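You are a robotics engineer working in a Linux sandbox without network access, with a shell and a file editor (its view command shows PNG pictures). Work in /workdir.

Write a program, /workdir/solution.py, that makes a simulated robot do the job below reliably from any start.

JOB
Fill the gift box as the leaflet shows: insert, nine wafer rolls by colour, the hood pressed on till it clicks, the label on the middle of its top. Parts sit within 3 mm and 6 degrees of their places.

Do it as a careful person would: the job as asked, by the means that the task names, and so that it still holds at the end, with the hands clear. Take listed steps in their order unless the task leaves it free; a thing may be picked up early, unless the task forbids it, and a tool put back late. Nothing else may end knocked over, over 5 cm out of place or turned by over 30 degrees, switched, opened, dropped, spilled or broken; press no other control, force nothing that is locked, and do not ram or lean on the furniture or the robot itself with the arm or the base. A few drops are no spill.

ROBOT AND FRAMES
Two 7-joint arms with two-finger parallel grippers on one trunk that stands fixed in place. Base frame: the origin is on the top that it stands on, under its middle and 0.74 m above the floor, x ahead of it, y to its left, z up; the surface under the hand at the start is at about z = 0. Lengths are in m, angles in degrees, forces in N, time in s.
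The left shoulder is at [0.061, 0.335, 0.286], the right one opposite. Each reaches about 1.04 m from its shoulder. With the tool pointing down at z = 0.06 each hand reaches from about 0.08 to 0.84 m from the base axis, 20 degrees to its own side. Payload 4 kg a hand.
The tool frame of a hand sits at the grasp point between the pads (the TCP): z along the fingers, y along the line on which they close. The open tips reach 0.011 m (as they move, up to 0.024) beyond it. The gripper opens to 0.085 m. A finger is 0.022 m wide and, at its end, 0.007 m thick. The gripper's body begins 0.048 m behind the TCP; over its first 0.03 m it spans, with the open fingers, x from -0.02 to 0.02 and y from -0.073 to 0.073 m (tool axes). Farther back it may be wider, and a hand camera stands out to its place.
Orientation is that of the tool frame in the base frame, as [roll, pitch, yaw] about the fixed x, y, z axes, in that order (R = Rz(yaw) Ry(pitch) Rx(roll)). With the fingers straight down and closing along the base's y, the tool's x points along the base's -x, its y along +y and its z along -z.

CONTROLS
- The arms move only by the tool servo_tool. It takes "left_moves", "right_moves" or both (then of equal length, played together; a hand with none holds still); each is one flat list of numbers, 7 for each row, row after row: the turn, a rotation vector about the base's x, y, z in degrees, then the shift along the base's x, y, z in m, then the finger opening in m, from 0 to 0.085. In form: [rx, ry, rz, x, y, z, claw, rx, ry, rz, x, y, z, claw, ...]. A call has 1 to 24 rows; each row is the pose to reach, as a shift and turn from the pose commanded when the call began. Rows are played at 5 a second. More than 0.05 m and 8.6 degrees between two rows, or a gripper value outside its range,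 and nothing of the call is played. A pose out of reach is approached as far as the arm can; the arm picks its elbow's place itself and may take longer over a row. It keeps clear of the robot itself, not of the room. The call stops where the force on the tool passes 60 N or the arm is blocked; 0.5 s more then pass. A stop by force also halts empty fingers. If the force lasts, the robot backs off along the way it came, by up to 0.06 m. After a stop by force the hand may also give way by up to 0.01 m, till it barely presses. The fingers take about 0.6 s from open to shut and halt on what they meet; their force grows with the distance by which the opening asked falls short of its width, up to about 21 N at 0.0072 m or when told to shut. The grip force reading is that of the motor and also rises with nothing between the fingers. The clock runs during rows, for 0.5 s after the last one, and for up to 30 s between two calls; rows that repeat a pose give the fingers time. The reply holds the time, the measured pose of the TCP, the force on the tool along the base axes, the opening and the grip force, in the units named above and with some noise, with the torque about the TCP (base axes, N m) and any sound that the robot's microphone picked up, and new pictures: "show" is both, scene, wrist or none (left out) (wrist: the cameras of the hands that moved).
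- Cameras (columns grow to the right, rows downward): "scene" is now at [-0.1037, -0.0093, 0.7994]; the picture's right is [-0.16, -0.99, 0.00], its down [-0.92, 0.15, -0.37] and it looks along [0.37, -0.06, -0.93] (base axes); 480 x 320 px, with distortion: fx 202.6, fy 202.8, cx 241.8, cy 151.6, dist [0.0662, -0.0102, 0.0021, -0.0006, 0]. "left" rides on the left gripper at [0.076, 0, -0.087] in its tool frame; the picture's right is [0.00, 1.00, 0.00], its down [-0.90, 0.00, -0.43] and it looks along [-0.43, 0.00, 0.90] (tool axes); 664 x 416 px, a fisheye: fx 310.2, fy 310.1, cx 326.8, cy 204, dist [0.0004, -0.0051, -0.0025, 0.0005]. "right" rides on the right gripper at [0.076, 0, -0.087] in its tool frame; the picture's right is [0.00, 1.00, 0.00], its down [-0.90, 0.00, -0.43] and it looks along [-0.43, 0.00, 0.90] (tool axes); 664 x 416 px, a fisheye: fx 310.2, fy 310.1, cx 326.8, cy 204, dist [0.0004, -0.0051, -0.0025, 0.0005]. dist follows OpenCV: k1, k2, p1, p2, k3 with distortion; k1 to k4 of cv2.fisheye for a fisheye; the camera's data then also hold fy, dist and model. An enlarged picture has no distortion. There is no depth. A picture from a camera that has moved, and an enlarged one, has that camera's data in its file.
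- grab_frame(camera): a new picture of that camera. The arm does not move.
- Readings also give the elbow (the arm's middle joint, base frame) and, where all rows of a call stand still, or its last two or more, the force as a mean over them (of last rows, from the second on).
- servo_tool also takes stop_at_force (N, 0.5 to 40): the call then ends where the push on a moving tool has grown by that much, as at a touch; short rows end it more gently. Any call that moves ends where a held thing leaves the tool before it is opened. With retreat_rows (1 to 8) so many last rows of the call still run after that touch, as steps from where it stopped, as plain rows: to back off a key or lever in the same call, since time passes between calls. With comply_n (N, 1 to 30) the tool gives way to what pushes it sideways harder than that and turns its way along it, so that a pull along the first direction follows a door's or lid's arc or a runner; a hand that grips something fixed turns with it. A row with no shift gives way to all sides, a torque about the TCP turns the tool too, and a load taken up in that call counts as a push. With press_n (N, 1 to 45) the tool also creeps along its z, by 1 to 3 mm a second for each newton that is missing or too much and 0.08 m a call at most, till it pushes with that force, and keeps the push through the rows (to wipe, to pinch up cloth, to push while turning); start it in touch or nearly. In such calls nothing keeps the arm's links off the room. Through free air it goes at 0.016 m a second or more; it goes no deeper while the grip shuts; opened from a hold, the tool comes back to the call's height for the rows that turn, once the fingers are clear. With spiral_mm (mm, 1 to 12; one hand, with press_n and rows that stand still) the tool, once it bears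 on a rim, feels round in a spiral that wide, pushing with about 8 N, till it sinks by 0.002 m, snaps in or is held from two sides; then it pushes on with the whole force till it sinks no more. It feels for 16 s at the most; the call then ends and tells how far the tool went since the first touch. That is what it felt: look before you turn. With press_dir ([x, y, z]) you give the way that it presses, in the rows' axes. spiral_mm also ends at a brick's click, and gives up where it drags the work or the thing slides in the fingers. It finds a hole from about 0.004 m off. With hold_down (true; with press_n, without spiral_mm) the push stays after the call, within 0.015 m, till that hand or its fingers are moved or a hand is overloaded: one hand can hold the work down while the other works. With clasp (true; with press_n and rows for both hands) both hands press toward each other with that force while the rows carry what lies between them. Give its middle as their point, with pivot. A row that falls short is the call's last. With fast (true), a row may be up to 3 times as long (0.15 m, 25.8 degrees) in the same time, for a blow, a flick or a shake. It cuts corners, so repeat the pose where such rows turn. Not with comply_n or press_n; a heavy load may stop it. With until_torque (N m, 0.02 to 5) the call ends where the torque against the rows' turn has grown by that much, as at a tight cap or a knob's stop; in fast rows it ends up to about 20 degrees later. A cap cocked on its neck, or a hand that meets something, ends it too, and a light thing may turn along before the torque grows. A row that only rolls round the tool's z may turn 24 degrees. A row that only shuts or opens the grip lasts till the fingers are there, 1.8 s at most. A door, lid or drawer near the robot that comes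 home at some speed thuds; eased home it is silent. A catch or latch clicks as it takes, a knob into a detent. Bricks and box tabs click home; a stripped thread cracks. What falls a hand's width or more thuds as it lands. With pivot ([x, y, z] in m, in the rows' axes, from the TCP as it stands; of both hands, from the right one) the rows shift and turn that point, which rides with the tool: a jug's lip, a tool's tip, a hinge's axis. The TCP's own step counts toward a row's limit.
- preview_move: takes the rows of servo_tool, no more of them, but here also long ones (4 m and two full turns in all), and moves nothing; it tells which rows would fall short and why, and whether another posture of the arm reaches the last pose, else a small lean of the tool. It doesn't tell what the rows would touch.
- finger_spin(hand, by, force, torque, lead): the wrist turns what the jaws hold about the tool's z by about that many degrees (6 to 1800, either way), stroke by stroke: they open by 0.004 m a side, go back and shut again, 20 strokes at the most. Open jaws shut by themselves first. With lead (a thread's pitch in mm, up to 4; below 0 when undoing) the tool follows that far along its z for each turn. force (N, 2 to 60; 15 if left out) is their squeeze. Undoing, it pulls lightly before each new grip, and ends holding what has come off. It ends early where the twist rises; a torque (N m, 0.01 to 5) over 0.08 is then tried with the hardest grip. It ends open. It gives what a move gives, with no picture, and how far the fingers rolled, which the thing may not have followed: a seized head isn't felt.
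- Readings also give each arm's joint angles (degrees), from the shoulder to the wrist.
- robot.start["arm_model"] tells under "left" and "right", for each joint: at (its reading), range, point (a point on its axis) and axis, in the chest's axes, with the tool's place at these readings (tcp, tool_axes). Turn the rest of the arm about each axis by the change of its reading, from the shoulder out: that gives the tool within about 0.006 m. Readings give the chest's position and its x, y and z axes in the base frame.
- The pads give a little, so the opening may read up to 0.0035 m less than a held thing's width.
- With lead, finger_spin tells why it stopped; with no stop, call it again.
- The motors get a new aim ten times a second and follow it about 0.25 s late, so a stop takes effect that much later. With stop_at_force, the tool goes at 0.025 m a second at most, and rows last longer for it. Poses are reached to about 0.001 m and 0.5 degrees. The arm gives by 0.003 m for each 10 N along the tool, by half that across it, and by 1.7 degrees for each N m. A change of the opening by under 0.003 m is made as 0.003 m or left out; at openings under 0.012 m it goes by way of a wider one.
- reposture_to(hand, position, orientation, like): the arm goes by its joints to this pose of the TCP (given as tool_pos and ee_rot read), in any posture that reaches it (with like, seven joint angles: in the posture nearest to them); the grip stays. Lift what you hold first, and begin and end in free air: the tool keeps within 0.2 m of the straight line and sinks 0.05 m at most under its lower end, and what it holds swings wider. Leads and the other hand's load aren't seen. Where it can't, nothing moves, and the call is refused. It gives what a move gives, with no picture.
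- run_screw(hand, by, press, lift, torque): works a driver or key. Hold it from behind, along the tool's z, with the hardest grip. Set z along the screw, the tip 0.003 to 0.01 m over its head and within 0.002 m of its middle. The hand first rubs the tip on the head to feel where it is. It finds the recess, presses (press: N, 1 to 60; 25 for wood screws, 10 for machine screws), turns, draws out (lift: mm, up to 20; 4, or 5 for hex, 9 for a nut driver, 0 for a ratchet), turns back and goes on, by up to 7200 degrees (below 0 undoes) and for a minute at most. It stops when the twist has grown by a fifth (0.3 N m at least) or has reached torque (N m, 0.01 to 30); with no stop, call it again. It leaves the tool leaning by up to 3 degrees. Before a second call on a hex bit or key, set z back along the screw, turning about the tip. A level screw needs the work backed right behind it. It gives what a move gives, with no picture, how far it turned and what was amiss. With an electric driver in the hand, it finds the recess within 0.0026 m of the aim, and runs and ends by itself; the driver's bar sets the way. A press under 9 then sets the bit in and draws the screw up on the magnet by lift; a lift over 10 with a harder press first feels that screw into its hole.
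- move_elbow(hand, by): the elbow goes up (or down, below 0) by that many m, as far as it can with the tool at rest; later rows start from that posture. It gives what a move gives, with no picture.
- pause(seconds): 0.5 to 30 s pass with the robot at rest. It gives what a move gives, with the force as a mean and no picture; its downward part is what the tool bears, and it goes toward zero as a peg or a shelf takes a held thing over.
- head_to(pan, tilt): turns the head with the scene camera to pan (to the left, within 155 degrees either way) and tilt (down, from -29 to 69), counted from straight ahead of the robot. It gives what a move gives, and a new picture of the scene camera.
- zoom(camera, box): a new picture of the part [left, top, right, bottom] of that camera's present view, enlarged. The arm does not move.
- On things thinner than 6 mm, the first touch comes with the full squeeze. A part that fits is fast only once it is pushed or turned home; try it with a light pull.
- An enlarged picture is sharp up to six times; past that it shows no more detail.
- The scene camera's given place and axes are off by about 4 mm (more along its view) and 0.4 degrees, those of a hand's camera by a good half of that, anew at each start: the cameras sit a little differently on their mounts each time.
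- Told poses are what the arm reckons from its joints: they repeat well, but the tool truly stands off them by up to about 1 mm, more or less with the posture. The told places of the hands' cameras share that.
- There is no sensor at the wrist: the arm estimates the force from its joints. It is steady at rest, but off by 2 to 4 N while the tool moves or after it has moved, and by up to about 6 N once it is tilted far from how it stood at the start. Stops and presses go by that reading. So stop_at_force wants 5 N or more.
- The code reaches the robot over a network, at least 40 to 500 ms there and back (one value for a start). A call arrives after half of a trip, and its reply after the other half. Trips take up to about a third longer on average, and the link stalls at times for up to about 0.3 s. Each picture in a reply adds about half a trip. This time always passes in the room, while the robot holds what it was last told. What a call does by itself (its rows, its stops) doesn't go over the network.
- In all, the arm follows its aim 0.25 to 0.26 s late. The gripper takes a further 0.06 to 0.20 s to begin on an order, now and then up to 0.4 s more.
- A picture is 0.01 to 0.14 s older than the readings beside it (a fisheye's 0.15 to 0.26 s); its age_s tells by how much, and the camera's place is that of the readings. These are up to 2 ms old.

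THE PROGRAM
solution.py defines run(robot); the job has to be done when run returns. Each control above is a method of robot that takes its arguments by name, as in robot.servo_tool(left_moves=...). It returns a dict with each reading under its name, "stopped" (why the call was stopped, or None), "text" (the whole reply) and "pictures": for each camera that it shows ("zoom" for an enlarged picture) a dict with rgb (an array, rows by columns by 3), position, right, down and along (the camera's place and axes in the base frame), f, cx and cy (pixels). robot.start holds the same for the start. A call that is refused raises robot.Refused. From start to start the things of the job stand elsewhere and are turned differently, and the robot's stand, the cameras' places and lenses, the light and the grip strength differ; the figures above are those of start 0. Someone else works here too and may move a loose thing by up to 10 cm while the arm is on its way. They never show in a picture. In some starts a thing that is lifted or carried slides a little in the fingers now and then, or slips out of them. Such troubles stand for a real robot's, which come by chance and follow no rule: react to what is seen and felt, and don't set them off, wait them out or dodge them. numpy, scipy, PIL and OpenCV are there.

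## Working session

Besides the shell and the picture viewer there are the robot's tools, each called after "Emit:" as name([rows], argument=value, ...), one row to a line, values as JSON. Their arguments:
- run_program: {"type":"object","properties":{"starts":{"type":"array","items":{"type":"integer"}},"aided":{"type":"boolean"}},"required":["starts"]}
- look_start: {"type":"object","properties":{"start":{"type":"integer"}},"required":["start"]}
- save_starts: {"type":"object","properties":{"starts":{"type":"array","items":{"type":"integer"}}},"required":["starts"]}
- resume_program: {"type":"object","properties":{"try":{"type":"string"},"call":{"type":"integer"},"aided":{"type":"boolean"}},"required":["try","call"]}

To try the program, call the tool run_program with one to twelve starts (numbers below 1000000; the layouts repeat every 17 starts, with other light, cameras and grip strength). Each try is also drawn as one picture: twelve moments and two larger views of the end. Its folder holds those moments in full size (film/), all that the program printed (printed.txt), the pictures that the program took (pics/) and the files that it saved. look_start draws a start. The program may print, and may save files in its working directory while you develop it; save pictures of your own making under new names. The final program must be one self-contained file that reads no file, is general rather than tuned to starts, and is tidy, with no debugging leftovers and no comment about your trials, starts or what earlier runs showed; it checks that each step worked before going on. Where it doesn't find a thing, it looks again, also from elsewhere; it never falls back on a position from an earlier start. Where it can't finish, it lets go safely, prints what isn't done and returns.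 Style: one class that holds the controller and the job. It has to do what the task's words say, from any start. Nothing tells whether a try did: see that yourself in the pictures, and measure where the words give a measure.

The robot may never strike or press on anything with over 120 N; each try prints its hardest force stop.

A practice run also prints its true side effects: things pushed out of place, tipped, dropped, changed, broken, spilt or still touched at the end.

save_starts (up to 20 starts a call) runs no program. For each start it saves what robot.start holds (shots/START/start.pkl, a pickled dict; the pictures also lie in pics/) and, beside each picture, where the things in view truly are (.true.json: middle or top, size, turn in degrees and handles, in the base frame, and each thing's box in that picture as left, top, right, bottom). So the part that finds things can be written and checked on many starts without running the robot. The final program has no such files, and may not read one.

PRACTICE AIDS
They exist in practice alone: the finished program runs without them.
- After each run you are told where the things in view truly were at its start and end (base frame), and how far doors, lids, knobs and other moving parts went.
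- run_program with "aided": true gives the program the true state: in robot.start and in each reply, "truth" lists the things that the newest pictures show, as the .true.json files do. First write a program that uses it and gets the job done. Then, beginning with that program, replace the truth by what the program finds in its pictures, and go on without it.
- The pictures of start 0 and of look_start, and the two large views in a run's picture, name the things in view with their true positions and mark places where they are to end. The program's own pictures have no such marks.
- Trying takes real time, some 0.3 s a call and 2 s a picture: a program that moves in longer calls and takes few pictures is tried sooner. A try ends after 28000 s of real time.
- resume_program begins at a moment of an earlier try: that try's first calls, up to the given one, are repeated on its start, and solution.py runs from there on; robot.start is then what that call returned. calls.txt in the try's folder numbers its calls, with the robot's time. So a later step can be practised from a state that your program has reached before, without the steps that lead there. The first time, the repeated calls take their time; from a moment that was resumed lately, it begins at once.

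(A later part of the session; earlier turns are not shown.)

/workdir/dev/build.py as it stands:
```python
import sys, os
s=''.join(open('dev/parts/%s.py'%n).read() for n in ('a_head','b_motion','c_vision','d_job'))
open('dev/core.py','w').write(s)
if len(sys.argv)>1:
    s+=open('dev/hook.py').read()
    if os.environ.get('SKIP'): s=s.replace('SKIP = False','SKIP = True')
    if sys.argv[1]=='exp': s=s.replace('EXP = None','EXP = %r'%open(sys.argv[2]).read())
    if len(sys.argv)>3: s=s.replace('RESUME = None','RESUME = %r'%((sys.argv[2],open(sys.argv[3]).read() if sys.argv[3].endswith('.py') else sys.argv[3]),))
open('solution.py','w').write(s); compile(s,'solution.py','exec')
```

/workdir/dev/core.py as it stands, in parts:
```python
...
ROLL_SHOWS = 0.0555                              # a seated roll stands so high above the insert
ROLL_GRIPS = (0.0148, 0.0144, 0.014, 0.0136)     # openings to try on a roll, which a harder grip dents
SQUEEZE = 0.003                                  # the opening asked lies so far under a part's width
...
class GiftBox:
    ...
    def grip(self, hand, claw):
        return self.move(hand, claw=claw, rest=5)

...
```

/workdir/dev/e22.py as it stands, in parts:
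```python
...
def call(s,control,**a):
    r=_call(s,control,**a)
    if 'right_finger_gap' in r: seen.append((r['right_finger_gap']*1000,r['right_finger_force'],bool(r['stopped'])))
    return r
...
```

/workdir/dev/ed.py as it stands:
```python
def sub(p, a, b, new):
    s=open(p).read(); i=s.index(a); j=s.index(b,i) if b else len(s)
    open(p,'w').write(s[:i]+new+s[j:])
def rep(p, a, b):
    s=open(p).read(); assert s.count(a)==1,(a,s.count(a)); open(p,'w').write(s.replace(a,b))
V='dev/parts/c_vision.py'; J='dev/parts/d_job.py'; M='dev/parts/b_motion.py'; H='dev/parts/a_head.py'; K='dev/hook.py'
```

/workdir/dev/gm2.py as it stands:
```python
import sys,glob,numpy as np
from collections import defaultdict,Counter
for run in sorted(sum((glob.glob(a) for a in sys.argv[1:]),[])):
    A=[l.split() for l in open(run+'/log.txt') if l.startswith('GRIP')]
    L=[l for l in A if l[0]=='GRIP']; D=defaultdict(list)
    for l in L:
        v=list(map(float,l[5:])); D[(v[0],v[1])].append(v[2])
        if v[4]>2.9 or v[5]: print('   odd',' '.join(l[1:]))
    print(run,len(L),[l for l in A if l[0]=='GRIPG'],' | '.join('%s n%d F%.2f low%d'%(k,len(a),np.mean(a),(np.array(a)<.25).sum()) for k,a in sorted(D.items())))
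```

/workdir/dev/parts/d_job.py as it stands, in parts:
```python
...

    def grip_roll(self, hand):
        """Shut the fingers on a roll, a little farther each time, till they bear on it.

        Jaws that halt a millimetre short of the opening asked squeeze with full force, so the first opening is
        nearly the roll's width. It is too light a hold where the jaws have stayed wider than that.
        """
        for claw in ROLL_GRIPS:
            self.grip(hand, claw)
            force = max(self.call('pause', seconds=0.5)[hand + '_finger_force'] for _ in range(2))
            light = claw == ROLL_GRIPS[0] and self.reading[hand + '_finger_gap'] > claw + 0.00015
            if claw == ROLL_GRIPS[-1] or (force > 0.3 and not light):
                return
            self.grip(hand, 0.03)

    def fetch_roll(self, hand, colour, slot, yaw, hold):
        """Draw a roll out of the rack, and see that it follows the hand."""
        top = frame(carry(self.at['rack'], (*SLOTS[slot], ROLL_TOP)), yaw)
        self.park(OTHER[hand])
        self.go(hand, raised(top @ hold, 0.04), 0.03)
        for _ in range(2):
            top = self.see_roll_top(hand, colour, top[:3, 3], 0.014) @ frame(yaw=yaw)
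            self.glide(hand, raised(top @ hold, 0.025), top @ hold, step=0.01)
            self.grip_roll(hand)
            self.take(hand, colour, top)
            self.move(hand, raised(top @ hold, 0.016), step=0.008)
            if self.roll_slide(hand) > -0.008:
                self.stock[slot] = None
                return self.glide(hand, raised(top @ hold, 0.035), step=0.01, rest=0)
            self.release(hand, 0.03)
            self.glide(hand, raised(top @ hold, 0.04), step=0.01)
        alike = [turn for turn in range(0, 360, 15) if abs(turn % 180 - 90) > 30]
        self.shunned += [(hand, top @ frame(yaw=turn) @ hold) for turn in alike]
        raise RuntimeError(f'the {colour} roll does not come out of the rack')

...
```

```bash
cd /workdir
cat > /tmp/ed2.py <<'E'
exec(open('dev/ed.py').read())
rep(H,"ROLL_GRIPS = (0.0148, 0.0144, 0.014, 0.0136)     # openings to try on a roll, which a harder grip dents",
      "ROLL_GRIP = 0.0148                               # the opening that holds a roll, which a harder grip dents")
sub(J,"    def grip_roll(self, hand):","    def fetch_roll(",'''    def grip_roll(self, hand):
        """Shut the fingers on a roll, anew and a little farther till they bear on it.

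        Jaws that halt a millimetre short of the opening asked squeeze with their full force, so no opening is
        asked that far under the one at which they last came to rest.
        """
        claw = ROLL_GRIP
        for again in range(5):
            if again:
                self.grip(hand, 0.03)
            self.grip(hand, claw)
            force = max(self.call('pause', seconds=0.5)[hand + '_finger_force'] for _ in range(2))
            gap = self.reading[hand + '_finger_gap']
            if force > 0.3 and gap < ROLL_GRIP + 0.00015:
                return
            claw = float(np.clip(gap - 0.0008, 0.0132, ROLL_GRIP))

''')
E
python /tmp/ed2.py; grep -n "def grip_roll" -A22 dev/parts/d_job.py | tail -8; python dev/build.py exp dev/e22.py
for r in runs/04[2-9]_* runs/05[0-2]_*; do [ -f $r/log.txt ] && echo "$(grep -oE ' g 0\.[0-9] [0-9.]+' $r/log.txt | awk '{if($3>m)m=$3} END{print m+0}') ${r#*start}"; done | awk '$1>5' | sort -n | head -12 | tr '\n' ';'
```

```text
538-            claw = float(np.clip(gap - 0.0008, 0.0132, ROLL_GRIP))
539-
540-    def fetch_roll(self, hand, colour, slot, yaw, hold):
541-        """Draw a roll out of the rack, and see that it follows the hand."""
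542-        top = frame(carry(self.at['rack'], (*SLOTS[slot], ROLL_TOP)), yaw)
543-        self.park(OTHER[hand])
544-        self.go(hand, raised(top @ hold, 0.04), 0.03)
545-        for _ in range(2):
17.4 57;18.8 61;19 65;19.2 32;19.4 52;19.4 63;20 33;20.2 53;20.7 1094;20.9 62;21.6 40;21.7 1094;
```

Emit:
run_program(starts=[57,61,65,298], aided=true)

```text
start 57: the program ran to its end; ended at 2489 s after 1383 calls; force stops 0; side effects: none; picture: runs/096_start57/film.png
truly, at the start (base frame, m): gift box base middle [0.229, -0.049, 0.01], turned -75.0 degrees; holed insert middle [0.14, 0.191, 0.015], turned -68.0 degrees; pink wafer roll middle [0.16, -0.216, 0.048], turned -88.0 degrees; pink wafer roll middle [0.162, -0.268, 0.048], turned -88.0 degrees; pink wafer roll middle [0.163, -0.32, 0.048], turned -88.0 degrees; pink wafer roll middle [0.21, -0.215, 0.048], turned -88.0 degrees; chocolate wafer roll middle [0.212, -0.267, 0.048], turned -88.0 degrees; chocolate wafer roll middle [0.213, -0.319, 0.048], turned -88.0 degrees; green wafer roll middle [0.26, -0.213, 0.048], turned -88.0 degrees; green wafer roll middle [0.262, -0.265, 0.048], turned -88.0 degrees; green wafer roll middle [0.263, -0.317, 0.048], turned -88.0 degrees; gift label middle [0.331, 0.059, 0.046], turned -99.0 degrees; clear hood middle [0.279, 0.232, 0.043], turned -96.0 degrees; leaflet middle [0.528, -0.085, 0.133], turned -86.0 degrees; label block middle [0.357, 0.055, 0.023], turned -99.0 degrees; roll rack middle [0.212, -0.267, 0.015], turned -88.0 degrees
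truly, at the end (base frame, m): gift box base middle [0.229, -0.049, 0.01], turned -75.0 degrees; holed insert middle [0.14, 0.191, 0.015], turned -68.0 degrees; pink wafer roll middle [0.161, -0.216, 0.048], turned -88.0 degrees; pink wafer roll middle [0.162, -0.268, 0.048], turned -88.0 degrees; pink wafer roll middle [0.163, -0.32, 0.048], turned -88.0 degrees; pink wafer roll middle [0.209, -0.215, 0.048], turned -88.0 degrees; chocolate wafer roll middle [0.212, -0.268, 0.048], turned -88.0 degrees; chocolate wafer roll middle [0.212, -0.318, 0.048], turned -84.0 degrees; green wafer roll middle [0.26, -0.214, 0.048], turned -90.0 degrees; green wafer roll middle [0.261, -0.266, 0.048], turned -85.0 degrees; green wafer roll middle [0.263, -0.317, 0.048], turned -88.0 degrees; gift label middle [0.331, 0.059, 0.046], turned -99.0 degrees; clear hood middle [0.279, 0.232, 0.043], turned -96.0 degrees; roll rack middle [0.212, -0.267, 0.015], turned -88.0 degrees; tea towel middle [0.174, 0.52, 0.023], its own corners [[0.236, 0.621, 0.034], [0.122, 0.603, 0.001], [0.167, 0.472, 0.058], [0.27, 0.456, 0.005]], 26% lying open; leaflet middle [0.528, -0.085, 0.133], turned -86.0 degrees

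start 61: the program ran to its end; ended at 2529 s after 1682 calls; force stops 0; side effects: none; picture: runs/096_start61/film.png
truly, at the start (base frame, m): gift box base middle [0.269, 0.012, 0.01], turned 178.0 degrees; holed insert middle [0.202, 0.268, 0.015], turned 119.0 degrees; pink wafer roll middle [0.215, -0.168, 0.048], turned -90.0 degrees; pink wafer roll middle [0.215, -0.22, 0.048], turned -90.0 degrees; pink wafer roll middle [0.215, -0.272, 0.048], turned -90.0 degrees; pink wafer roll middle [0.265, -0.168, 0.048], turned -90.0 degrees; chocolate wafer roll middle [0.265, -0.22, 0.048], turned -90.0 degrees; chocolate wafer roll middle [0.265, -0.272, 0.048], turned -90.0 degrees; green wafer roll middle [0.315, -0.168, 0.048], turned -90.0 degrees; green wafer roll middle [0.315, -0.22, 0.048], turned -90.0 degrees; green wafer roll middle [0.315, -0.272, 0.048], turned -90.0 degrees; gift label middle [0.387, 0.034, 0.046], turned -96.0 degrees; clear hood middle [0.338, 0.235, 0.043], turned -82.0 degrees; leaflet middle [0.567, -0.002, 0.133], turned -88.0 degrees; label block middle [0.412, 0.032, 0.023], turned -96.0 degrees; roll rack middle [0.265, -0.22, 0.015], turned -90.0 degrees
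truly, at the end (base frame, m): gift box base middle [0.269, 0.012, 0.01], turned 178.0 degrees; holed insert middle [0.202, 0.268, 0.015], turned 119.0 degrees; pink wafer roll middle [0.215, -0.168, 0.048], turned -90.0 degrees; pink wafer roll middle [0.214, -0.219, 0.048], turned -92.0 degrees; pink wafer roll middle [0.214, -0.272, 0.048], turned -90.0 degrees; pink wafer roll middle [0.264, -0.169, 0.048], turned -89.0 degrees; chocolate wafer roll middle [0.265, -0.22, 0.048], turned -90.0 degrees; chocolate wafer roll middle [0.265, -0.271, 0.048], turned -90.0 degrees; green wafer roll middle [0.315, -0.168, 0.048], turned -90.0 degrees; green wafer roll middle [0.315, -0.219, 0.048], turned -90.0 degrees; green wafer roll middle [0.315, -0.272, 0.048], turned -90.0 degrees; gift label middle [0.387, 0.034, 0.046], turned -96.0 degrees; clear hood middle [0.338, 0.235, 0.043], turned -82.0 degrees; roll rack middle [0.265, -0.22, 0.015], turned -90.0 degrees; tea towel middle [0.224, 0.57, 0.023], its own corners [[0.286, 0.671, 0.034], [0.172, 0.653, 0.001], [0.217, 0.522, 0.058], [0.32, 0.506, 0.005]], 26% lying open; label block middle [0.412, 0.032, 0.023], turned -96.0 degrees

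start 65: the program ran to its end; ended at 3758 s after 2266 calls; force stops 0; side effects: none; picture: runs/096_start65/film.png
truly, at the start (base frame, m): gift box base middle [0.32, 0.041, 0.01], turned -10.0 degrees; holed insert middle [0.243, 0.205, 0.015], turned -96.0 degrees; pink wafer roll middle [0.261, -0.17, 0.048], turned -89.0 degrees; pink wafer roll middle [0.262, -0.222, 0.048], turned -89.0 degrees; pink wafer roll middle [0.262, -0.274, 0.048], turned -89.0 degrees; pink wafer roll middle [0.311, -0.169, 0.048], turned -89.0 degrees; chocolate wafer roll middle [0.312, -0.221, 0.048], turned -89.0 degrees; chocolate wafer roll middle [0.312, -0.273, 0.048], turned -89.0 degrees; green wafer roll middle [0.361, -0.169, 0.048], turned -89.0 degrees; green wafer roll middle [0.362, -0.221, 0.048], turned -89.0 degrees; green wafer roll middle [0.362, -0.273, 0.048], turned -89.0 degrees; gift label middle [0.433, 0.047, 0.046], turned -91.0 degrees; clear hood middle [0.356, 0.249, 0.043], turned -93.0 degrees; roll rack middle [0.312, -0.221, 0.015], turned -89.0 degrees; leaflet middle [0.608, -0.006, 0.133], turned -91.0 degrees; label block middle [0.459, 0.046, 0.023], turned -91.0 degrees
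truly, at the end (base frame, m): gift box base middle [0.32, 0.041, 0.01], turned -10.0 degrees; holed insert middle [0.243, 0.205, 0.015], turned -96.0 degrees; pink wafer roll middle [0.261, -0.169, 0.048], turned -90.0 degrees; pink wafer roll middle [0.262, -0.222, 0.048], turned -83.0 degrees; pink wafer roll middle [0.262, -0.273, 0.048], turned -90.0 degrees; pink wafer roll middle [0.312, -0.17, 0.048], turned -86.0 degrees; chocolate wafer roll middle [0.311, -0.222, 0.048], turned -90.0 degrees; chocolate wafer roll middle [0.312, -0.274, 0.048], turned -83.0 degrees; green wafer roll middle [0.361, -0.169, 0.048], turned -88.0 degrees; green wafer roll middle [0.361, -0.222, 0.048], turned -85.0 degrees; green wafer roll middle [0.362, -0.273, 0.048], turned -89.0 degrees; gift label middle [0.433, 0.047, 0.046], turned -91.0 degrees; clear hood middle [0.356, 0.249, 0.043], turned -93.0 degrees; roll rack middle [0.312, -0.221, 0.015], turned -89.0 degrees; tea towel middle [0.274, 0.57, 0.023], its own corners [[0.336, 0.671, 0.034], [0.222, 0.653, 0.001], [0.267, 0.522, 0.058], [0.37, 0.506, 0.005]], 26% lying open; label block middle [0.459, 0.046, 0.023], turned -91.0 degrees

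start 298: the program ran to its end; ended at 2838 s after 1702 calls; force stops 0; side effects: none; picture: runs/096_start298/film.png
truly, at the start (base frame, m): gift box base middle [0.311, -0.084, 0.01], turned -28.0 degrees; holed insert middle [0.245, 0.183, 0.015], turned 78.0 degrees; pink wafer roll middle [0.265, -0.268, 0.048], turned -90.0 degrees; pink wafer roll middle [0.265, -0.32, 0.048], turned -90.0 degrees; pink wafer roll middle [0.265, -0.372, 0.048], turned -90.0 degrees; pink wafer roll middle [0.315, -0.268, 0.048], turned -90.0 degrees; chocolate wafer roll middle [0.315, -0.32, 0.048], turned -90.0 degrees; chocolate wafer roll middle [0.315, -0.372, 0.048], turned -90.0 degrees; green wafer roll middle [0.365, -0.268, 0.048], turned -90.0 degrees; green wafer roll middle [0.365, -0.32, 0.048], turned -90.0 degrees; green wafer roll middle [0.365, -0.372, 0.048], turned -90.0 degrees; gift label middle [0.448, 0.015, 0.046], turned -99.0 degrees; clear hood middle [0.35, 0.142, 0.043], turned -99.0 degrees; leaflet middle [0.644, -0.021, 0.133], turned -90.0 degrees; label block middle [0.474, 0.011, 0.023], turned -99.0 degrees; roll rack middle [0.315, -0.32, 0.015], turned -90.0 degrees
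truly, at the end (base frame, m): gift box base middle [0.311, -0.084, 0.01], turned -28.0 degrees; holed insert middle [0.245, 0.183, 0.015], turned 78.0 degrees; pink wafer roll middle [0.265, -0.269, 0.048], turned -90.0 degrees; pink wafer roll middle [0.265, -0.319, 0.048], turned -92.0 degrees; pink wafer roll middle [0.264, -0.373, 0.048], turned -90.0 degrees; pink wafer roll middle [0.315, -0.268, 0.048], turned -87.0 degrees; chocolate wafer roll middle [0.316, -0.32, 0.048], turned -90.0 degrees; chocolate wafer roll middle [0.316, -0.373, 0.048], turned -86.0 degrees; green wafer roll middle [0.366, -0.268, 0.048], turned -93.0 degrees; green wafer roll middle [0.366, -0.319, 0.048], turned -88.0 degrees; green wafer roll middle [0.364, -0.373, 0.048], turned -91.0 degrees; gift label middle [0.448, 0.015, 0.046], turned -99.0 degrees; clear hood middle [0.35, 0.142, 0.043], turned -99.0 degrees; roll rack middle [0.315, -0.32, 0.015], turned -90.0 degrees; tea towel middle [0.274, 0.47, 0.023], its own corners [[0.336, 0.571, 0.034], [0.222, 0.553, 0.001], [0.267, 0.422, 0.058], [0.37, 0.406, 0.005]], 26% lying open; label block middle [0.474, 0.011, 0.023], turned -99.0 degrees
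```

```bash
cd /workdir; python dev/gm2.py 'runs/096_*' | cut -c1-520
```

```text
runs/096_start298 216 [['GRIPG', '30.5']] (14.0, 14.4) n1 F1.40 low0 | (14.5, 14.4) n26 F1.03 low0 | (14.5, 14.8) n76 F1.24 low1 | (14.8, 14.8) n113 F0.90 low1
runs/096_start57 168 [['GRIPG', '17.0']] (14.4, 14.4) n16 F0.84 low1 | (14.4, 14.8) n132 F1.23 low0 | (14.8, 14.8) n20 F0.97 low0
runs/096_start61 216 [['GRIPG', '18.6']] (14.4, 14.4) n98 F1.01 low2 | (14.4, 14.8) n82 F1.20 low0 | (14.8, 14.8) n36 F0.83 low0
runs/096_start65 216 [['GRIPG', '18.4']] (13.9, 14.4) n1 F1.50 low0 | (14.5, 14.4) n10 F0.95 low0 | (14.5, 14.7) n182 F1.03 low0 | (14.8, 14.7) n23 F0.80 low2
```

```bash
cd /workdir; sed -i "s/_finger_force'\] for _ in range(2))/_finger_force'] for _ in range(3))/" dev/parts/d_job.py; python dev/build.py; for s in 2026 2031 2035; do echo == $s; cat runs/087_start$s/printed.txt | cut -c1-200; grep -n "head_to" runs/087_start$s/calls.txt | tr '\n' ';'; wc -l < runs/087_start$s/calls.txt; done; grep -n "def place_insert" -A24 dev/parts/d_job.py;  grep -n "def measure(" -A26 dev/parts/d_job.py
```

```text
== 2026
Trouble: the insert is not where it was.
The gift box is filled, shut and labelled.
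8:8 23.9 s head_to;369:369 815.5 s head_to;403
== 2031
Trouble: the right hand did not get through: out of reach.
The gift box is filled, shut and labelled.
9:9 27.5 s head_to;334:334 652.3 s head_to;393
== 2035
Trouble: the right hand did not get through: stopped in row 5 (right hand): the held thing left the tool; the commanded pose is now the measured one.
Trouble: the right hand did not get through: out of reach.
The gift box is filled, shut and labelled.
9:9 26.7 s head_to;53:53 123.0 s head_to;362:362 672.8 s head_to;421
359:    def place_insert(self):
360-        """Set the insert into the base, and see that it sits there."""
361-        hand, turn = self.fetch_part('insert')
362-        self.aim_part(hand, turn)
363-        self.lower_part(hand, turn)
364-        # Held lightly, the insert slides in the fingers where it meets the rim, which the arm doesn't feel.
365-        self.fit_held(hand, self.look(hand, self.corners('base', self.at['base'], 0.02)))
366-        if self.corners('insert', self.held_pose(hand))[::2, 2].max() > SIZE['base'][2] - 0.004:
367-            raise RuntimeError('the insert does not go into the base')
368-        self.at['insert'] = self.held_pose(hand)
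369-        self.release(hand, SIZE['insert'][1] + 0.012)
370-        self.glide(hand, raised(self.tool(hand), 0.09), step=0.02)
371-        self.grip(hand, OPEN)
372-        shot = self.look(hand, self.corners('base', self.at['base'], 0.02))
373-        self.measure(hand, 'insert', shot)
374-        pose = self.at['insert']
375-        self.hide_solid(shot, self.corners('insert', pose, 0.0007))
376-        under = frame(pose[:3, 3] * (1, 1, 0), yaw_of(pose) - turn)
377-        base, share = self.fit([shot], 'base', under, (0.002, 0.002, 0, 0, 0, 1), 0.003)
378-        distance, angle = apart(pose, base @ frame((0, 0, SEAT['insert']), turn))
379-        if share < 0.6 or distance > 0.005 or angle > 3:
380-            raise RuntimeError('the insert does not sit in the base')
381-        self.at.update(base=base, insert=raised(under @ frame(yaw=turn), SEAT['insert']))
382-
383-    def place_hood(self):
105:    def measure(self, hand, name, shot=None, wide=True):
106-        """Measure a standing thing from where the hand is, seeking it all around if it has been moved."""
107-        guess, perched = self.at[name], self.perched(name)
108-        if perched and name == 'hood':
109-            return
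110-        lies = [frame((*guess[:2, 3], height), yaw_of(guess), tilt)
111-                for height, tilt in (INSERT_LIES if perched else [(guess[2, 3], 0)])]
112-        for reach, turn in ((0.03, 12), (0.13, 90 if name in ('base', 'hood', 'rack') else 180))[:1 + wide]:
113-            if shot is None or reach > 0.1:
114-                shot = self.look(hand, self.corners(name, guess, reach - 0.005))
115-            yaws = range(-turn, turn + 1, 2 if name == 'hood' else 3)
116-            poses, scores = zip(*[self.search([shot], name, lie, reach, yaws) for lie in lies])
117-            if max(scores) < 0.8 * self.sure(name):
118-                continue
119-            pose, share, slack = poses[0], 1, (0.005, 0.005, 0, 0, 0, 3)
120-            if name == 'rack':
121-                self.stock = self.rack_colours(shot, pose)
122-            elif perched:
123-                pose, share = self.best_fit(shot, name, poses, (0.005, 0.005, 0.004, 3, 3, 3), 0.004)
124-            elif name == 'insert':
125-                pose, share = self.fit_insert(shot, pose, slack)
126-            elif hand in self.calibrated and name != 'fallen hood':
127-                pose, share = self.fit([shot], name, pose, slack)
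128-            if share > 0.42:
129-                return self.note(name, pose)
130-        raise RuntimeError(f'the {name} is not where it was')
131-
```

```bash
cd /workdir; for s in "2026 352 372" "2031 322 336" "2035 350 364"; do set -- $s; echo == $1; sed -n "$2,$3p" runs/087_start$1/calls.txt | awk '{printf "%s:%s:%s ", $1,$2,substr($4,1,5)} END{print ""}'; done; grep -n "def slide_block" -A165 dev/parts/d_job.py | cut -d- -f2- | cut -c1-130
```

```text
== 2026
352:761.0:servo 353:763.6:servo 354:765.6:servo 355:767.2:servo 356:767.5:zoom 357:769.9:servo 358:771.3:servo 359:777.9:repos 360:779.3:servo 361:795.9:repos 362:797.3:servo 363:797.6:zoom 364:798.3:zoom 365:801.9:servo 366:804.1:servo 367:812.8:repos 368:814.2:servo 369:815.5:head_ 370:816.0:zoom 371:816.5:zoom 372:816.9:zoom 
== 2031
322:615.2:servo 323:616.8:servo 324:618.7:servo 325:622.0:servo 326:623.5:servo 327:633.2:repos 328:634.5:servo 329:638.5:servo 330:640.4:servo 331:642.2:servo 332:649.8:repos 333:651.1:servo 334:652.3:head_ 335:652.5:zoom 336:652.7:zoom 
== 2035
350:643.4:servo 351:646.4:servo 352:647.8:servo 353:651.5:repos 354:655.2:repos 355:656.4:servo 356:659.7:servo 357:662.1:servo 358:663.5:servo 359:664.2:servo 360:670.6:repos 361:671.8:servo 362:672.8:head_ 363:672.9:zoom 364:673.0:zoom 
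731:    def slide_block(self, hand, way):
        """Slide the held block along a way, and set it on the table."""
        self.glide(hand, *[self.tool_for(hand, pose) for pose in way + [raised(way[-1], -0.004)]], step=0.012)

    def return_block(self, hand):
        """Slide the held block back to where it first stood, and leave it."""
        home, now = self.homes['block'], self.held_pose(hand)
        self.park(OTHER[hand])
        self.slide_block(hand, self.slide_way(home, frame(now[:3, 3] * (1, 1, 0), yaw_of(now)))[::-1])
        self.at['block'] = home
        self.release(hand, OPEN)
        self.rise(hand)

    def peel(self, hand, grasp):
        """Rock the pinched label till it comes off its liner, which a straight pull does not achieve.

        While it sticks, each tilt pries the fingers apart. It is kept lifted, so that it can't stick again.
        """
        for angle, side in product((6, 8, 11, 14, 17, 20, 24, 30), (1, -1, 1, -1)):
            rocked = raised(grasp, 0.0022 + 0.00015 * angle) @ frame(yaw=side * angle)
            if self.move(hand, rocked, rest=3):
                break
            self.aim[hand] = rocked[:3, 3]
            if self.reading[hand + '_finger_gap'] < 0.0009:
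                return self.glide(hand, raised(rocked, 0.004), raised(grasp, 0.016), step=0.004)
        raise RuntimeError('the label does not come off')

    def fetch_label(self):
        """Peel the label off while the other hand holds its block. Returns the hand that has the label."""
        holder = min(HANDS, key=lambda hand: apart(self.tool(hand), self.at['block'])[0])
        self.view_from_above(holder, 'block')
        self.measure(holder, 'block')
        for _ in range(5):
            holder, hold, spot, flip, back = self.plan_peeling()
            if self.pick(holder, 'block', hold, SIZE['block'][0], 0.008):
                break
        else:
            raise RuntimeError('the block does not stay in its place')
        hand, pinch = OTHER[holder], self.label_hold(flip)
        self.slide_block(holder, self.slide_way(self.held_pose(holder), spot))
        self.go(hand, self.aloft(hand, self.drawn_back(self.label_bent(spot) @ pinch, back), 0.016), 0.016)
        label = self.find_label(hand, spot @ frame(LABEL_ON_BLOCK), 0.012)[0]
        grasp = self.label_bent(label @ inv(frame(LABEL_ON_BLOCK))) @ pinch
        self.glide(hand, self.drawn_back(grasp, back), self.drawn_back(grasp, 0.03), step=0.015)
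        try:
            if self.move(hand, grasp, step=0.005, stop_at_force=10):
                raise RuntimeError('the fingers met something on the way to the label')
            self.grip(hand, 0)
            self.peel(hand, grasp)
        except RuntimeError:
            self.move(hand, self.tool(hand), claw=0.012, rest=4)
            self.move(hand, self.drawn_back(grasp, back), step=0.005)
            raise
        self.take(hand, 'label', raised(self.tool(hand) @ inv(pinch), -LABEL_DROOP))
        self.held[hand].home, self.peeled = self.label_bent(self.homes['block']), True
        self.glide(hand, raised(self.drawn_back(grasp, back), 0.02), step=0.01, rest=0)
        self.return_block(holder)
        return hand

    def find_label(self, hand, guess, reach, around=np.zeros((0, 3))):
        """Measure the label in the plane of a pose near it. The picture also takes in these points."""
        other = OTHER[hand]
        shot = self.look(hand, np.r_[around, carry(guess, self.balls('label')[:, :3] * 2)])
        self.hide(shot, moved(self.tool(other), self.hand_balls(self.claw[other]) + (0, 0, 0, 0.003)))
        pose, score = self.search([shot], 'label', guess, reach, [0])
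        pose, share = self.best_fit(shot, 'label', [pose, guess], (0.002, 0.002, 0, 0, 0, 0), 0.0025)
        if max(score, 0.1) + share < 0.75:
            raise RuntimeError('the label is not where it should be')
        return pose, shot

    def see_label(self, presser, guess, reach):
        """Measure the label near a pose, and the box, in one picture. Also tells whether the box has stayed."""
        pose, shot = self.find_label(presser, guess, reach, self.corners('base', self.at['base'], 0.01))
        self.hide_solid(shot, carry(pose, self.balls('label')[:, :3] * 1.25))
        return pose, self.measure_box(presser, shot)

    def label_offset(self, presser, hold):
        """How far the laid label is off the middle of the hood; seen from higher up if glare hides it."""
        for height, reach in ((0.065, 0.012), (0.13, 0.03)):
            self.glide(presser, raised(self.hood_top() @ hold, height), step=0.02)
            with suppress(RuntimeError):
                return apart(self.see_label(presser, self.hood_top(), reach)[0], self.hood_top())[0]
        raise RuntimeError('the label is not on the hood')

    def aim_label(self, hand):
        """Hold the label just over the hood. Returns its heading, and the other hand's pose that pins it.

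        The two arms' readings differ a little, so the label is steered by what the pinning hand sees.
        """
        presser = OTHER[hand]
        for _ in range(4):
            self.park(presser)
            plan = self.plan_laying(hand, self.held[hand].inside)[1]
            if plan is None:
                raise RuntimeError('the hands cannot meet over the hood')
            heading, tilt, pin = plan
            self.go(hand, self.aloft(hand, self.tool_for(hand, self.label_goal(heading, tilt)), 0))
            self.go(presser, raised(self.hood_top(heading) @ pin, 0.12), 0)
            for reach, height in ((0.015, 0.004 + 0.0005 * (tilt - LABEL_TILT)), (0.005, 0)):
                label, stayed = self.see_label(presser, self.held_pose(hand), reach)
                self.take(hand, 'label', label)
                goal = self.tool_for(hand, self.label_goal(heading, tilt))
                if not stayed or self.laying_cost(hand, goal) > 400:
                    break
                self.glide(hand, raised(goal, height), step=0.008)
                self.glide(presser, raised(self.hood_top(heading) @ pin, 0.06), step=0.02)
            else:
                return heading, pin
        raise RuntimeError('the box does not stay in its place')

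    def smooth_label(self, hand):
        """Draw the fingers out from under the pinned label, and press its loose part down with them."""
        laid = self.tool(hand)
        clear = self.drawn_back(laid, 0.04)
        self.move(hand, raised(laid, 0.003), claw=0.007, rest=3)
        self.move(hand, raised(self.drawn_back(laid, 0.014), 0.003), step=0.002, rest=0)
        self.move(hand, raised(clear, 0.007), self.over_label(clear), self.over_label(laid), step=0.005)
        self.move(hand, raised(laid, 0.008), raised(laid, -0.002), step=0.002, stop_at_force=5)
        self.move(hand, raised(laid, 0.008), raised(clear, 0.008), step=0.005, rest=0)

    def place_label(self):
        """Lay the label on the hood: its glue holds it to the lower finger, so the other hand pins it down."""
        hand = next((hand for hand in HANDS if self.held[hand]), None) or self.fetch_label()
        presser = OTHER[hand]
        heading, pin = self.aim_label(hand)
        self.glide(presser, raised(self.hood_top(heading) @ pin, 0.008), step=0.01)
        self.move(presser, rest=9, press_n=10, hold_down=True, press_dir=[0, 0, -1])
        self.smooth_label(hand)
        self.move(presser, raised(self.tool(presser), 0.035), step=0.005)
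        self.grip(hand, 0)
        if self.label_offset(presser, frame(yaw=heading) @ pin) > 0.012:
            raise RuntimeError('the label has stayed on the finger')
        self.release(hand, 0.007)

    def press_label(self):
        """Press the label down all over."""
        hand, hold = self.hover()
        for spot in ((0, 0, 0), *arc((0, 0, 0), 0.014, 0, 270, 4)[0]):
            self.glide(hand, raised(self.hood_top() @ frame(spot) @ hold, 0.003), step=0.01)
            self.move(hand, rest=8, press_n=10, press_dir=[0, 0, -1])
            self.move(hand, raised(self.tool(hand), 0.015), step=0.005, rest=1)

    def check_label(self):
        off = self.label_offset(*self.hover())
        if off > 0.003:
            raise RuntimeError(f'the label lies {off * 1000:.1f} mm off the middle of the hood')

    # ------------------------------------------------------------------ the job

    def unfold(self):
        """Lift both hands and bring the elbows up."""
        for hand in HANDS:
            pose = self.tool(hand)
            out = pose[:2, 3] - self.arm[hand].shoulder[:2]
            pose[:3, 3] = *(pose[:2, 3] - out * max(0, 1 - 0.4 / norm(out))), 0.38
            self.move(hand, raised(self.tool(hand), max(0, 0.33 - self.tool(hand)[2, 3])), pose, rest=0)
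            if abs(self.joints(hand)[2]) > 20:
                self.call('move_elbow', hand=hand, by=0.25)

    def let_go(self, keep=()):
        """Put down what the hands still hold, but for the things to keep, and lift them clear."""
        names = {hand: self.held[hand].name if self.holds(hand) else None for hand in HANDS}
        for hand in sorted(HANDS, key=lambda hand: names[hand] == 'block'):
            if names[hand] == 'block':
                self.return_block(hand)
            elif names[hand] not in (None, *keep):
```

```bash
cd /workdir; python dev/build.py dev
```

```text
(no output)
```

Emit:
run_program(starts=[2026,2031,2035], aided=true)

```text
start 2026: the program ran to its end; ended at 722 s after 405 calls; force stops 0; side effects: none; picture: runs/097_start2026/film.png
truly, at the start (base frame, m): gift box base middle [0.212, -0.076, 0.01], turned -91.0 degrees; holed insert middle [0.136, 0.199, 0.015], turned -96.0 degrees; pink wafer roll middle [0.165, -0.218, 0.048], turned -90.0 degrees; pink wafer roll middle [0.165, -0.27, 0.048], turned -90.0 degrees; pink wafer roll middle [0.165, -0.322, 0.048], turned -90.0 degrees; pink wafer roll middle [0.215, -0.218, 0.048], turned -90.0 degrees; chocolate wafer roll middle [0.215, -0.27, 0.048], turned -90.0 degrees; chocolate wafer roll middle [0.215, -0.322, 0.048], turned -90.0 degrees; green wafer roll middle [0.265, -0.218, 0.048], turned -90.0 degrees; green wafer roll middle [0.265, -0.27, 0.048], turned -90.0 degrees; green wafer roll middle [0.265, -0.322, 0.048], turned -90.0 degrees; gift label middle [0.298, 0.011, 0.046], turned -74.0 degrees; clear hood middle [0.263, 0.188, 0.043], turned -85.0 degrees; leaflet middle [0.521, -0.157, 0.133], turned -85.0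 degrees; label block middle [0.323, 0.018, 0.023], turned -74.0 degrees; roll rack middle [0.215, -0.27, 0.015], turned -90.0 degrees
truly, at the end (base frame, m): gift box base middle [0.212, -0.074, 0.01], turned -91.0 degrees; holed insert middle [0.212, -0.074, 0.019], turned 90.0 degrees; pink wafer roll middle [0.224, -0.138, 0.047], turned -180.0 degrees; pink wafer roll middle [0.201, -0.09, 0.047], turned -120.0 degrees; pink wafer roll middle [0.202, 0.036, 0.025], turned 66.0 degrees; pink wafer roll middle [0.225, -0.011, 0.047], turned -121.0 degrees; chocolate wafer roll middle [0.215, -0.27, 0.048], turned -90.0 degrees; chocolate wafer roll middle [0.215, -0.322, 0.048], turned -90.0 degrees; green wafer roll middle [0.265, -0.218, 0.048], turned -90.0 degrees; green wafer roll middle [0.265, -0.27, 0.048], turned -90.0 degrees; green wafer roll middle [0.265, -0.322, 0.048], turned -90.0 degrees; gift label middle [0.298, 0.011, 0.046], turned -74.0 degrees; clear hood middle [0.263, 0.188, 0.043], turned -85.0 degrees; tea towel middle [0.174, 0.52, 0.023], its own corners [[0.236, 0.621, 0.034], [0.122, 0.603, 0.001], [0.167, 0.472, 0.058], [0.27, 0.456, 0.005]], 26% lying open; roll rack middle [0.215, -0.27, 0.015], turned -90.0 degrees; leaflet middle [0.521, -0.157, 0.133], turned -85.0 degrees
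Trouble: the pink roll does not come out of the rack.
Trouble: the pink roll does not come out of the rack.
Trouble: the roll is not in the hand as it should be.
Trouble: no pink roll is left in the rack.
Trouble: no pink roll is left in the rack.
Not done: pink rolls, chocolate rolls, green rolls, hood, pressing the hood, label, pressing the label, label on the middle

start 2031: the program ran to its end; ended at 954 s after 521 calls; force stops 0; side effects: none; picture: runs/097_start2031/film.png
truly, at the start (base frame, m): gift box base middle [0.241, 0.013, 0.01], turned 17.0 degrees; holed insert middle [0.204, 0.194, 0.015], turned 99.0 degrees; pink wafer roll middle [0.21, -0.166, 0.048], turned -94.0 degrees; pink wafer roll middle [0.206, -0.217, 0.048], turned -94.0 degrees; pink wafer roll middle [0.202, -0.269, 0.048], turned -94.0 degrees; pink wafer roll middle [0.26, -0.169, 0.048], turned -94.0 degrees; chocolate wafer roll middle [0.256, -0.221, 0.048], turned -94.0 degrees; chocolate wafer roll middle [0.252, -0.273, 0.048], turned -94.0 degrees; green wafer roll middle [0.31, -0.173, 0.048], turned -94.0 degrees; green wafer roll middle [0.306, -0.225, 0.048], turned -94.0 degrees; green wafer roll middle [0.302, -0.277, 0.048], turned -94.0 degrees; gift label middle [0.402, 0.039, 0.046], turned -85.0 degrees; clear hood middle [0.336, 0.245, 0.043], turned -88.0 degrees; leaflet middle [0.586, -0.023, 0.133], turned -90.0 degrees; label block middle [0.428, 0.041, 0.023], turned -85.0 degrees; roll rack middle [0.256, -0.221, 0.015], turned -94.0 degrees
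truly, at the end (base frame, m): gift box base middle [0.242, 0.012, 0.01], turned 17.0 degrees; holed insert middle [0.242, 0.013, 0.019], turned -163.0 degrees; pink wafer roll middle [0.261, 0.005, 0.047], turned -89.0 degrees; pink wafer roll middle [0.3, 0.044, 0.047], turned -28.0 degrees; pink wafer roll middle [0.231, -0.004, 0.047], turned -178.0 degrees; pink wafer roll middle [0.177, 0.005, 0.047], turned -58.0 degrees; chocolate wafer roll middle [0.209, 0.015, 0.047], turned -19.0 degrees; chocolate wafer roll middle [0.269, 0.034, 0.047], turned 2.0 degrees; green wafer roll middle [0.238, 0.023, 0.047], turned -59.0 degrees; green wafer roll middle [0.199, -0.013, 0.047], turned -49.0 degrees; green wafer roll middle [0.292, 0.015, 0.047], turned -48.0 degrees; gift label middle [0.241, 0.013, 0.096], turned 21.0 degrees; clear hood middle [0.242, 0.012, 0.053], turned 17.0 degrees; tea towel middle [0.224, 0.57, 0.023], its own corners [[0.286, 0.671, 0.034], [0.172, 0.653, 0.001], [0.217, 0.522, 0.058], [0.32, 0.506, 0.005]], 26% lying open; roll rack middle [0.256, -0.221, 0.015], turned -94.0 degrees
Trouble: the right hand did not get through: out of reach.
The gift box is filled, shut and labelled.

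start 2035: the program ran to its end; ended at 1050 s after 629 calls; force stops 0; side effects: none; picture: runs/097_start2035/film.png
truly, at the start (base frame, m): gift box base middle [0.241, 0.054, 0.01], turned 10.0 degrees; holed insert middle [0.18, 0.302, 0.015], turned -87.0 degrees; pink wafer roll middle [0.215, -0.068, 0.048], turned -90.0 degrees; pink wafer roll middle [0.215, -0.12, 0.048], turned -90.0 degrees; pink wafer roll middle [0.215, -0.172, 0.048], turned -90.0 degrees; pink wafer roll middle [0.265, -0.068, 0.048], turned -90.0 degrees; chocolate wafer roll middle [0.265, -0.12, 0.048], turned -90.0 degrees; chocolate wafer roll middle [0.265, -0.172, 0.048], turned -90.0 degrees; green wafer roll middle [0.315, -0.068, 0.048], turned -90.0 degrees; green wafer roll middle [0.315, -0.12, 0.048], turned -90.0 degrees; green wafer roll middle [0.315, -0.172, 0.048], turned -90.0 degrees; gift label middle [0.387, 0.157, 0.046], turned -103.0 degrees; clear hood middle [0.334, 0.293, 0.043], turned -36.0 degrees; leaflet middle [0.585, 0.195, 0.133], turned -88.0 degrees; label block middle [0.412, 0.151, 0.023], turned -103.0 degrees; roll rack middle [0.265, -0.12, 0.015], turned -90.0 degrees
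truly, at the end (base frame, m): gift box base middle [0.246, 0.056, 0.01], turned 10.0 degrees; holed insert middle [0.245, 0.056, 0.019], turned 10.0 degrees; pink wafer roll middle [0.184, 0.033, 0.047], turned -79.0 degrees; pink wafer roll middle [0.228, 0.065, 0.047], turned -80.0 degrees; pink wafer roll middle [0.31, 0.055, 0.047], turned -65.0 degrees; pink wafer roll middle [0.259, 0.07, 0.047], turned -79.0 degrees; chocolate wafer roll middle [0.279, 0.05, 0.047], turned -126.0 degrees; chocolate wafer roll middle [0.216, 0.038, 0.047], turned -65.0 degrees; green wafer roll middle [0.196, 0.06, 0.047], turned -65.0 degrees; green wafer roll middle [0.247, 0.044, 0.047], turned -65.0 degrees; green wafer roll middle [0.29, 0.075, 0.047], turned -64.0 degrees; gift label middle [0.245, 0.057, 0.096], turned 161.0 degrees; clear hood middle [0.246, 0.056, 0.053], turned 10.0 degrees; tea towel middle [0.224, 0.67, 0.023], its own corners [[0.286, 0.771, 0.034], [0.172, 0.753, 0.001], [0.217, 0.622, 0.058], [0.32, 0.606, 0.005]], 26% lying open; roll rack middle [0.265, -0.12, 0.015], turned -90.0 degrees
Trouble: the right hand did not get through: stopped in row 5 (right hand): the held thing left the tool; the commanded pose is now the measured one.
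Trouble: the chocolate roll does not come out of the rack.
The gift box is filled, shut and labelled.
```

```bash
cd /workdir; f(){ sed -E 's/\] \[[^]]*\] F /] F /; s/\{.seconds.*//' | grep -v "^       err\| pau r " | cut -c1-135; }; n=$(grep -n "^> fetch_roll" runs/097_start2026/log.txt | cut -d: -f1 | tr '\n' ' '); echo $n; set -- $n; sed -n "$3,$(($3+75))p" runs/097_start2026/log.txt | f
```

```text
113 181 246 301 405 512
> fetch_roll #153 ['right', 'pink', 3, 210]
  #154 316s ser r [225.2, -10.6, 149.5] F [1.2, -0.7, -0.2] g 29.9 0.1   
  #155 320s rep r [170.7, -272.0, 149.7] F [1.3, 1.5, 0.0] g 29.9 0.2 [28, 12, 0, 135, 0, 57, 0]  
  #156 321s ser r [170.5, -272.0, 140.3] F [1.1, 1.7, 0.1] g 29.9 0.1   
  z157 search pink 0.50 [165.0 -269.0 90.0|0.0 0.0 0.0]
  z157 fit roll top 1.00 [164.1 -270.1 90.0|0.0 0.0 0.0] d [-0.9 -1.1 0.0|0.0 0.0 0.0] 
  #158 324s ser r [170.5, -266.0, 100.5] F [0.2, 1.1, -0.2] g 29.9 0.1   
  #159 326s ser r [170.6, -266.0, 100.6] F [0.2, 1.1, -0.1] g 15.3 0.2   
  #163 332s ser r [170.5, -266.0, 100.5] F [0.3, 1.1, -0.2] g 29.9 0.0   
  #164 334s ser r [170.6, -266.0, 100.5] F [0.3, 1.0, -0.1] g 15.0 1.2   
  #168 340s ser r [170.6, -266.0, 100.5] F [0.2, 1.0, -0.1] g 29.6 0.0   
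  #169 342s ser r [170.6, -265.9, 100.5] F [0.3, 1.1, 0.0] g 16.7 0.0  STOP stopped in row 5 (right hand): the held thing left the tool
  #173 348s ser r [170.4, -266.1, 116.6] F [0.3, 0.4, -0.5] g 14.3 0.9   
  z174 stays 0.0
  #175 349s ser r [170.8, -265.8, 135.8] F [0.5, 1.5, 0.1] g 14.3 1.3   
> sink_roll #175 ['right', 3, 90]
  #176 351s ser r [170.7, -265.9, 221.5] F [0.4, 0.9, -1.0] g 14.3 0.9   
  #177 354s rep r [207.2, -90.4, 221.4] F [0.2, -0.6, 0.6] g 14.3 1.7 [39, 16, -1, 110, -16, 73, -33]  
  #178 355s ser r [207.1, -90.4, 221.3] F [0.2, -0.1, 0.2] g 14.3 1.3   
  z179 fit pink 0.86 [199.4 -90.7 210.7|0.5 -1.0 -179.7] d [0.0 -0.1 -0.2|0.6 -0.6 -0.0] 
  z179 fit insert 1.00 [211.0 -74.1 4.5|0.0 0.0 90.2] d [0.9 0.6 0.5|0.0 0.0 -0.1] 
  #180 358s ser r [206.6, -90.0, 145.0] F [0.5, 1.4, 0.6] g 14.3 1.3   
  z181 fit pink 0.84 [199.0 -90.3 134.3|0.2 -0.2 -179.7] d [0.0 0.1 0.0|-0.1 0.0 -0.0] 
  z181 fit insert 0.99 [211.2 -74.3 4.4|0.0 0.0 90.2] d [-0.2 -0.2 0.4|0.0 0.0 0.0] 
  #182 360s ser r [210.7, -89.5, 135.0] F [0.3, 0.8, 1.2] g 14.3 1.3   
  #183 363s ser r [207.2, -89.8, 121.9] F [0.8, 1.5, 1.2] g 14.3 0.5 {'stop_at_force': 6}  
  z184 stays 0.0
  #185 366s ser r [206.6, -89.8, 104.6] F [1.1, 0.7, 0.4] g 14.3 1.1 {'stop_at_force': 6}  
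  #186 368s ser r [206.6, -89.7, 104.7] F [1.0, 0.8, 0.5] g 21.1 0.1   
  #187 370s ser r [206.5, -90.2, 149.0] F [0.4, 1.7, 1.0] g 21.1 0.1   
  z188 search pink 0.58 [201.9 -89.9 89.9|0.0 0.0 0.0]
  z188 fit roll top 0.89 [200.8 -90.3 89.9|0.0 0.0 0.0] d [-1.1 -0.4 0.0|0.0 0.0 0.0] 
> place_roll #188 ['pink']
> plan_roll #188 ['pink']
< plan_roll ['right', 6, 180, '[-7.8 0.0 10.3|180.0 25.0 180.0]', 5, 90]
> fetch_roll #188 ['right', 'pink', 6, 180]
  #189 372s ser r [206.5, -90.1, 150.3] F [0.4, 1.5, 1.1] g 29.9 0.1   
  #190 375s rep r [171.6, -327.9, 150.3] F [0.9, 2.1, 0.7] g 29.9 0.2 [1, 10, 1, 138, 0, 56, 0]  
  #191 376s ser r [171.1, -327.7, 140.6] F [1.1, 0.2, 0.2] g 29.9 0.1   
  z192 search pink 0.55 [165.5 -321.5 90.0|0.0 0.0 0.0]
  z192 fit roll top 1.00 [164.1 -321.8 90.0|0.0 0.0 0.0] d [-1.4 -0.3 0.0|0.0 0.0 0.0] 
  #193 379s ser r [171.7, -322.1, 100.5] F [0.5, 0.8, 0.3] g 29.9 0.0   
  #194 381s ser r [171.8, -322.1, 100.5] F [0.5, 0.9, 0.3] g 15.3 0.3   
  #198 387s ser r [171.8, -322.1, 100.5] F [0.4, 0.8, 0.1] g 30.3 0.1   
  #199 389s ser r [171.8, -322.1, 100.5] F [0.5, 0.8, 0.3] g 15.0 1.5   
  #203 395s ser r [171.8, -322.1, 100.5] F [0.5, 0.9, 0.4] g 29.6 0.0   
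  #204 397s ser r [171.8, -322.1, 100.5] F [0.5, 0.9, 0.4] g 15.0 1.6   
```

```bash
cd /workdir; f(){ sed -E 's/\] \[[^]]*\] F \[[^]]*\]/]/; s/\{.seconds.*//' | grep -v "^       err" | cut -c1-125; }; sed -n "319,404p" runs/097_start2026/log.txt | f | awk '/ pau r /{printf " (%s %s)", $(NF-1), $NF; next} {printf "\n%s", $0}' | head -60
```

```text
  #203 395s ser r [171.8, -322.1, 100.5] g 29.6 0.0   
  #204 397s ser r [171.8, -322.1, 100.5] g 15.0 1.6    (15.0 1.8) (15.0 1.5) (15.0 2.0)
  #208 403s ser r [171.8, -322.1, 100.4] g 30.3 0.1   
  #209 406s ser r [171.8, -322.2, 100.4] g 14.3 0.1  STOP stopped in row 4 (right hand): the held thing left the tool;  (14.3 0.0) (14.3 0.0) (14.3 0.1)
  #213 412s ser r [171.8, -322.2, 100.4] g 30.3 0.1   
  #214 414s ser r [171.8, -322.2, 100.3] g 13.3 0.0    (13.3 0.1) (13.3 0.1) (13.3 0.1)
  #218 420s ser r [171.8, -322.1, 116.5] g 13.3 0.1   
  z219 stays -18.0
  #220 422s ser r [171.7, -322.1, 116.4] g 30.3 0.0   
  #221 424s ser r [172.2, -322.2, 140.6] g 30.3 0.0   
  z222 search pink 0.56 [165.6 -320.8 90.0|0.0 0.0 0.0]
  z222 fit roll top 0.63 [164.2 -321.5 90.0|0.0 0.0 0.0] d [-1.4 -0.7 0.0|0.0 0.0 0.0] 
  z222 fit roll top 0.68 [164.2 -321.5 90.0|0.0 0.0 0.0] d [0.4 -0.7 0.0|0.0 0.0 0.0] 
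  z222 fit roll top 0.34 [166.6 -319.3 90.0|0.0 0.0 0.0] d [-0.8 1.4 0.0|0.0 0.0 0.0] 
  z222 fit roll top 0.68 [164.2 -321.5 90.0|0.0 0.0 0.0] d [1.8 -0.7 0.0|0.0 0.0 0.0] 
  #223 427s ser r [171.6, -321.4, 100.4] g 30.3 0.1   
  #224 429s ser r [171.7, -321.4, 100.4] g 14.3 0.1    (14.3 0.0) (14.3 0.1) (14.3 0.0)
  #228 435s ser r [171.7, -321.4, 100.4] g 30.3 0.2   
  #229 437s ser r [171.7, -321.4, 100.4] g 13.3 0.1    (13.3 0.0) (13.3 0.0) (13.3 0.1)
  #233 443s ser r [171.7, -321.4, 100.3] g 30.3 0.1   
  #234 445s ser r [171.7, -321.4, 100.3] g 13.3 0.1    (13.3 0.0) (13.3 0.2) (13.3 0.0)
  #238 451s ser r [171.7, -321.4, 100.3] g 30.3 0.0   
  #239 454s ser r [171.7, -321.4, 100.2] g 13.3 0.1    (13.3 0.1) (13.3 0.0) (13.3 0.1)
  #243 460s ser r [171.7, -321.4, 100.2] g 30.3 0.0   
  #244 462s ser r [171.7, -321.4, 100.2] g 13.6 0.0    (13.6 0.0) (13.6 0.0) (13.6 0.1)
  #248 468s ser r [172.0, -321.4, 116.3] g 13.3 0.1   
  z249 stays -15.5
  #250 470s ser r [171.9, -321.4, 116.2] g 30.3 0.0   
  #251 472s ser r [171.9, -321.2, 140.3] g 30.3 0.1   
! fetch_roll: the pink roll does not come out of the rack
! place_roll: the pink roll does not come out of the rack
  T trouble  base [212, -74, 10] yaw -91.0 tilt 0 z [0, 20] | nsert [213, -74, 19] yaw 90.0 tilt 0 z [4, 34] |  roll [224, -1
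! place_rolls: the pink roll does not come out of the rack
> let_go #252 []
  #253 474s ser r [171.2, -321.2, 150.5] g 30.3 0.0   
> survey #253 []
  #254 476s rep r [320.2, -339.9, 350.6] g 30.3 0.1 [0, -7, 2, 104, 0, 82, 2]  
  #255 477s ser r [320.0, -340.0, 350.3] g 30.3 0.2   
  z257 search rack 0.88 [217.0 -276.0 0.0|0.0 0.0 -90.0]
  z260 search rack 0.89 [217.0 -276.0 0.0|0.0 0.0 -90.0]
  z257 search insert 0.84 [212.5 -76.5 4.0|0.0 0.0 90.0]
  z261 search insert 0.84 [212.5 -76.5 4.0|0.0 0.0 90.0]
  z257 search hood 0.51 [265.0 187.5 0.0|0.0 0.0 94.0]
  z262 search hood 0.72 [265.0 187.5 0.0|0.0 0.0 94.0]
  z257 search block 0.87 [323.5 15.0 0.0|0.0 0.0 -72.0]
  z263 search block 0.87 [323.5 15.0 0.0|0.0 0.0 -72.0]
> place_rolls #263 ['pink']
  #264 486s ser r [320.0, -340.0, 350.2] g 84.7 0.2   
  #265 490s rep r [217.2, -275.8, 189.4] g 84.7 0.1 [16, -10, -2, 140, 0, 50, 61]  
  #266 491s ser r [217.3, -275.8, 189.5] g 84.7 0.1   
  z267 search rack 0.94 [214.0 -273.0 0.0|0.0 0.0 -90.0]
> place_roll #267 ['pink']
> plan_roll #267 ['pink']
< plan_roll ['right', 6, 180, '[-7.8 0.0 10.3|180.0 25.0 180.0]', 5, 90]
```

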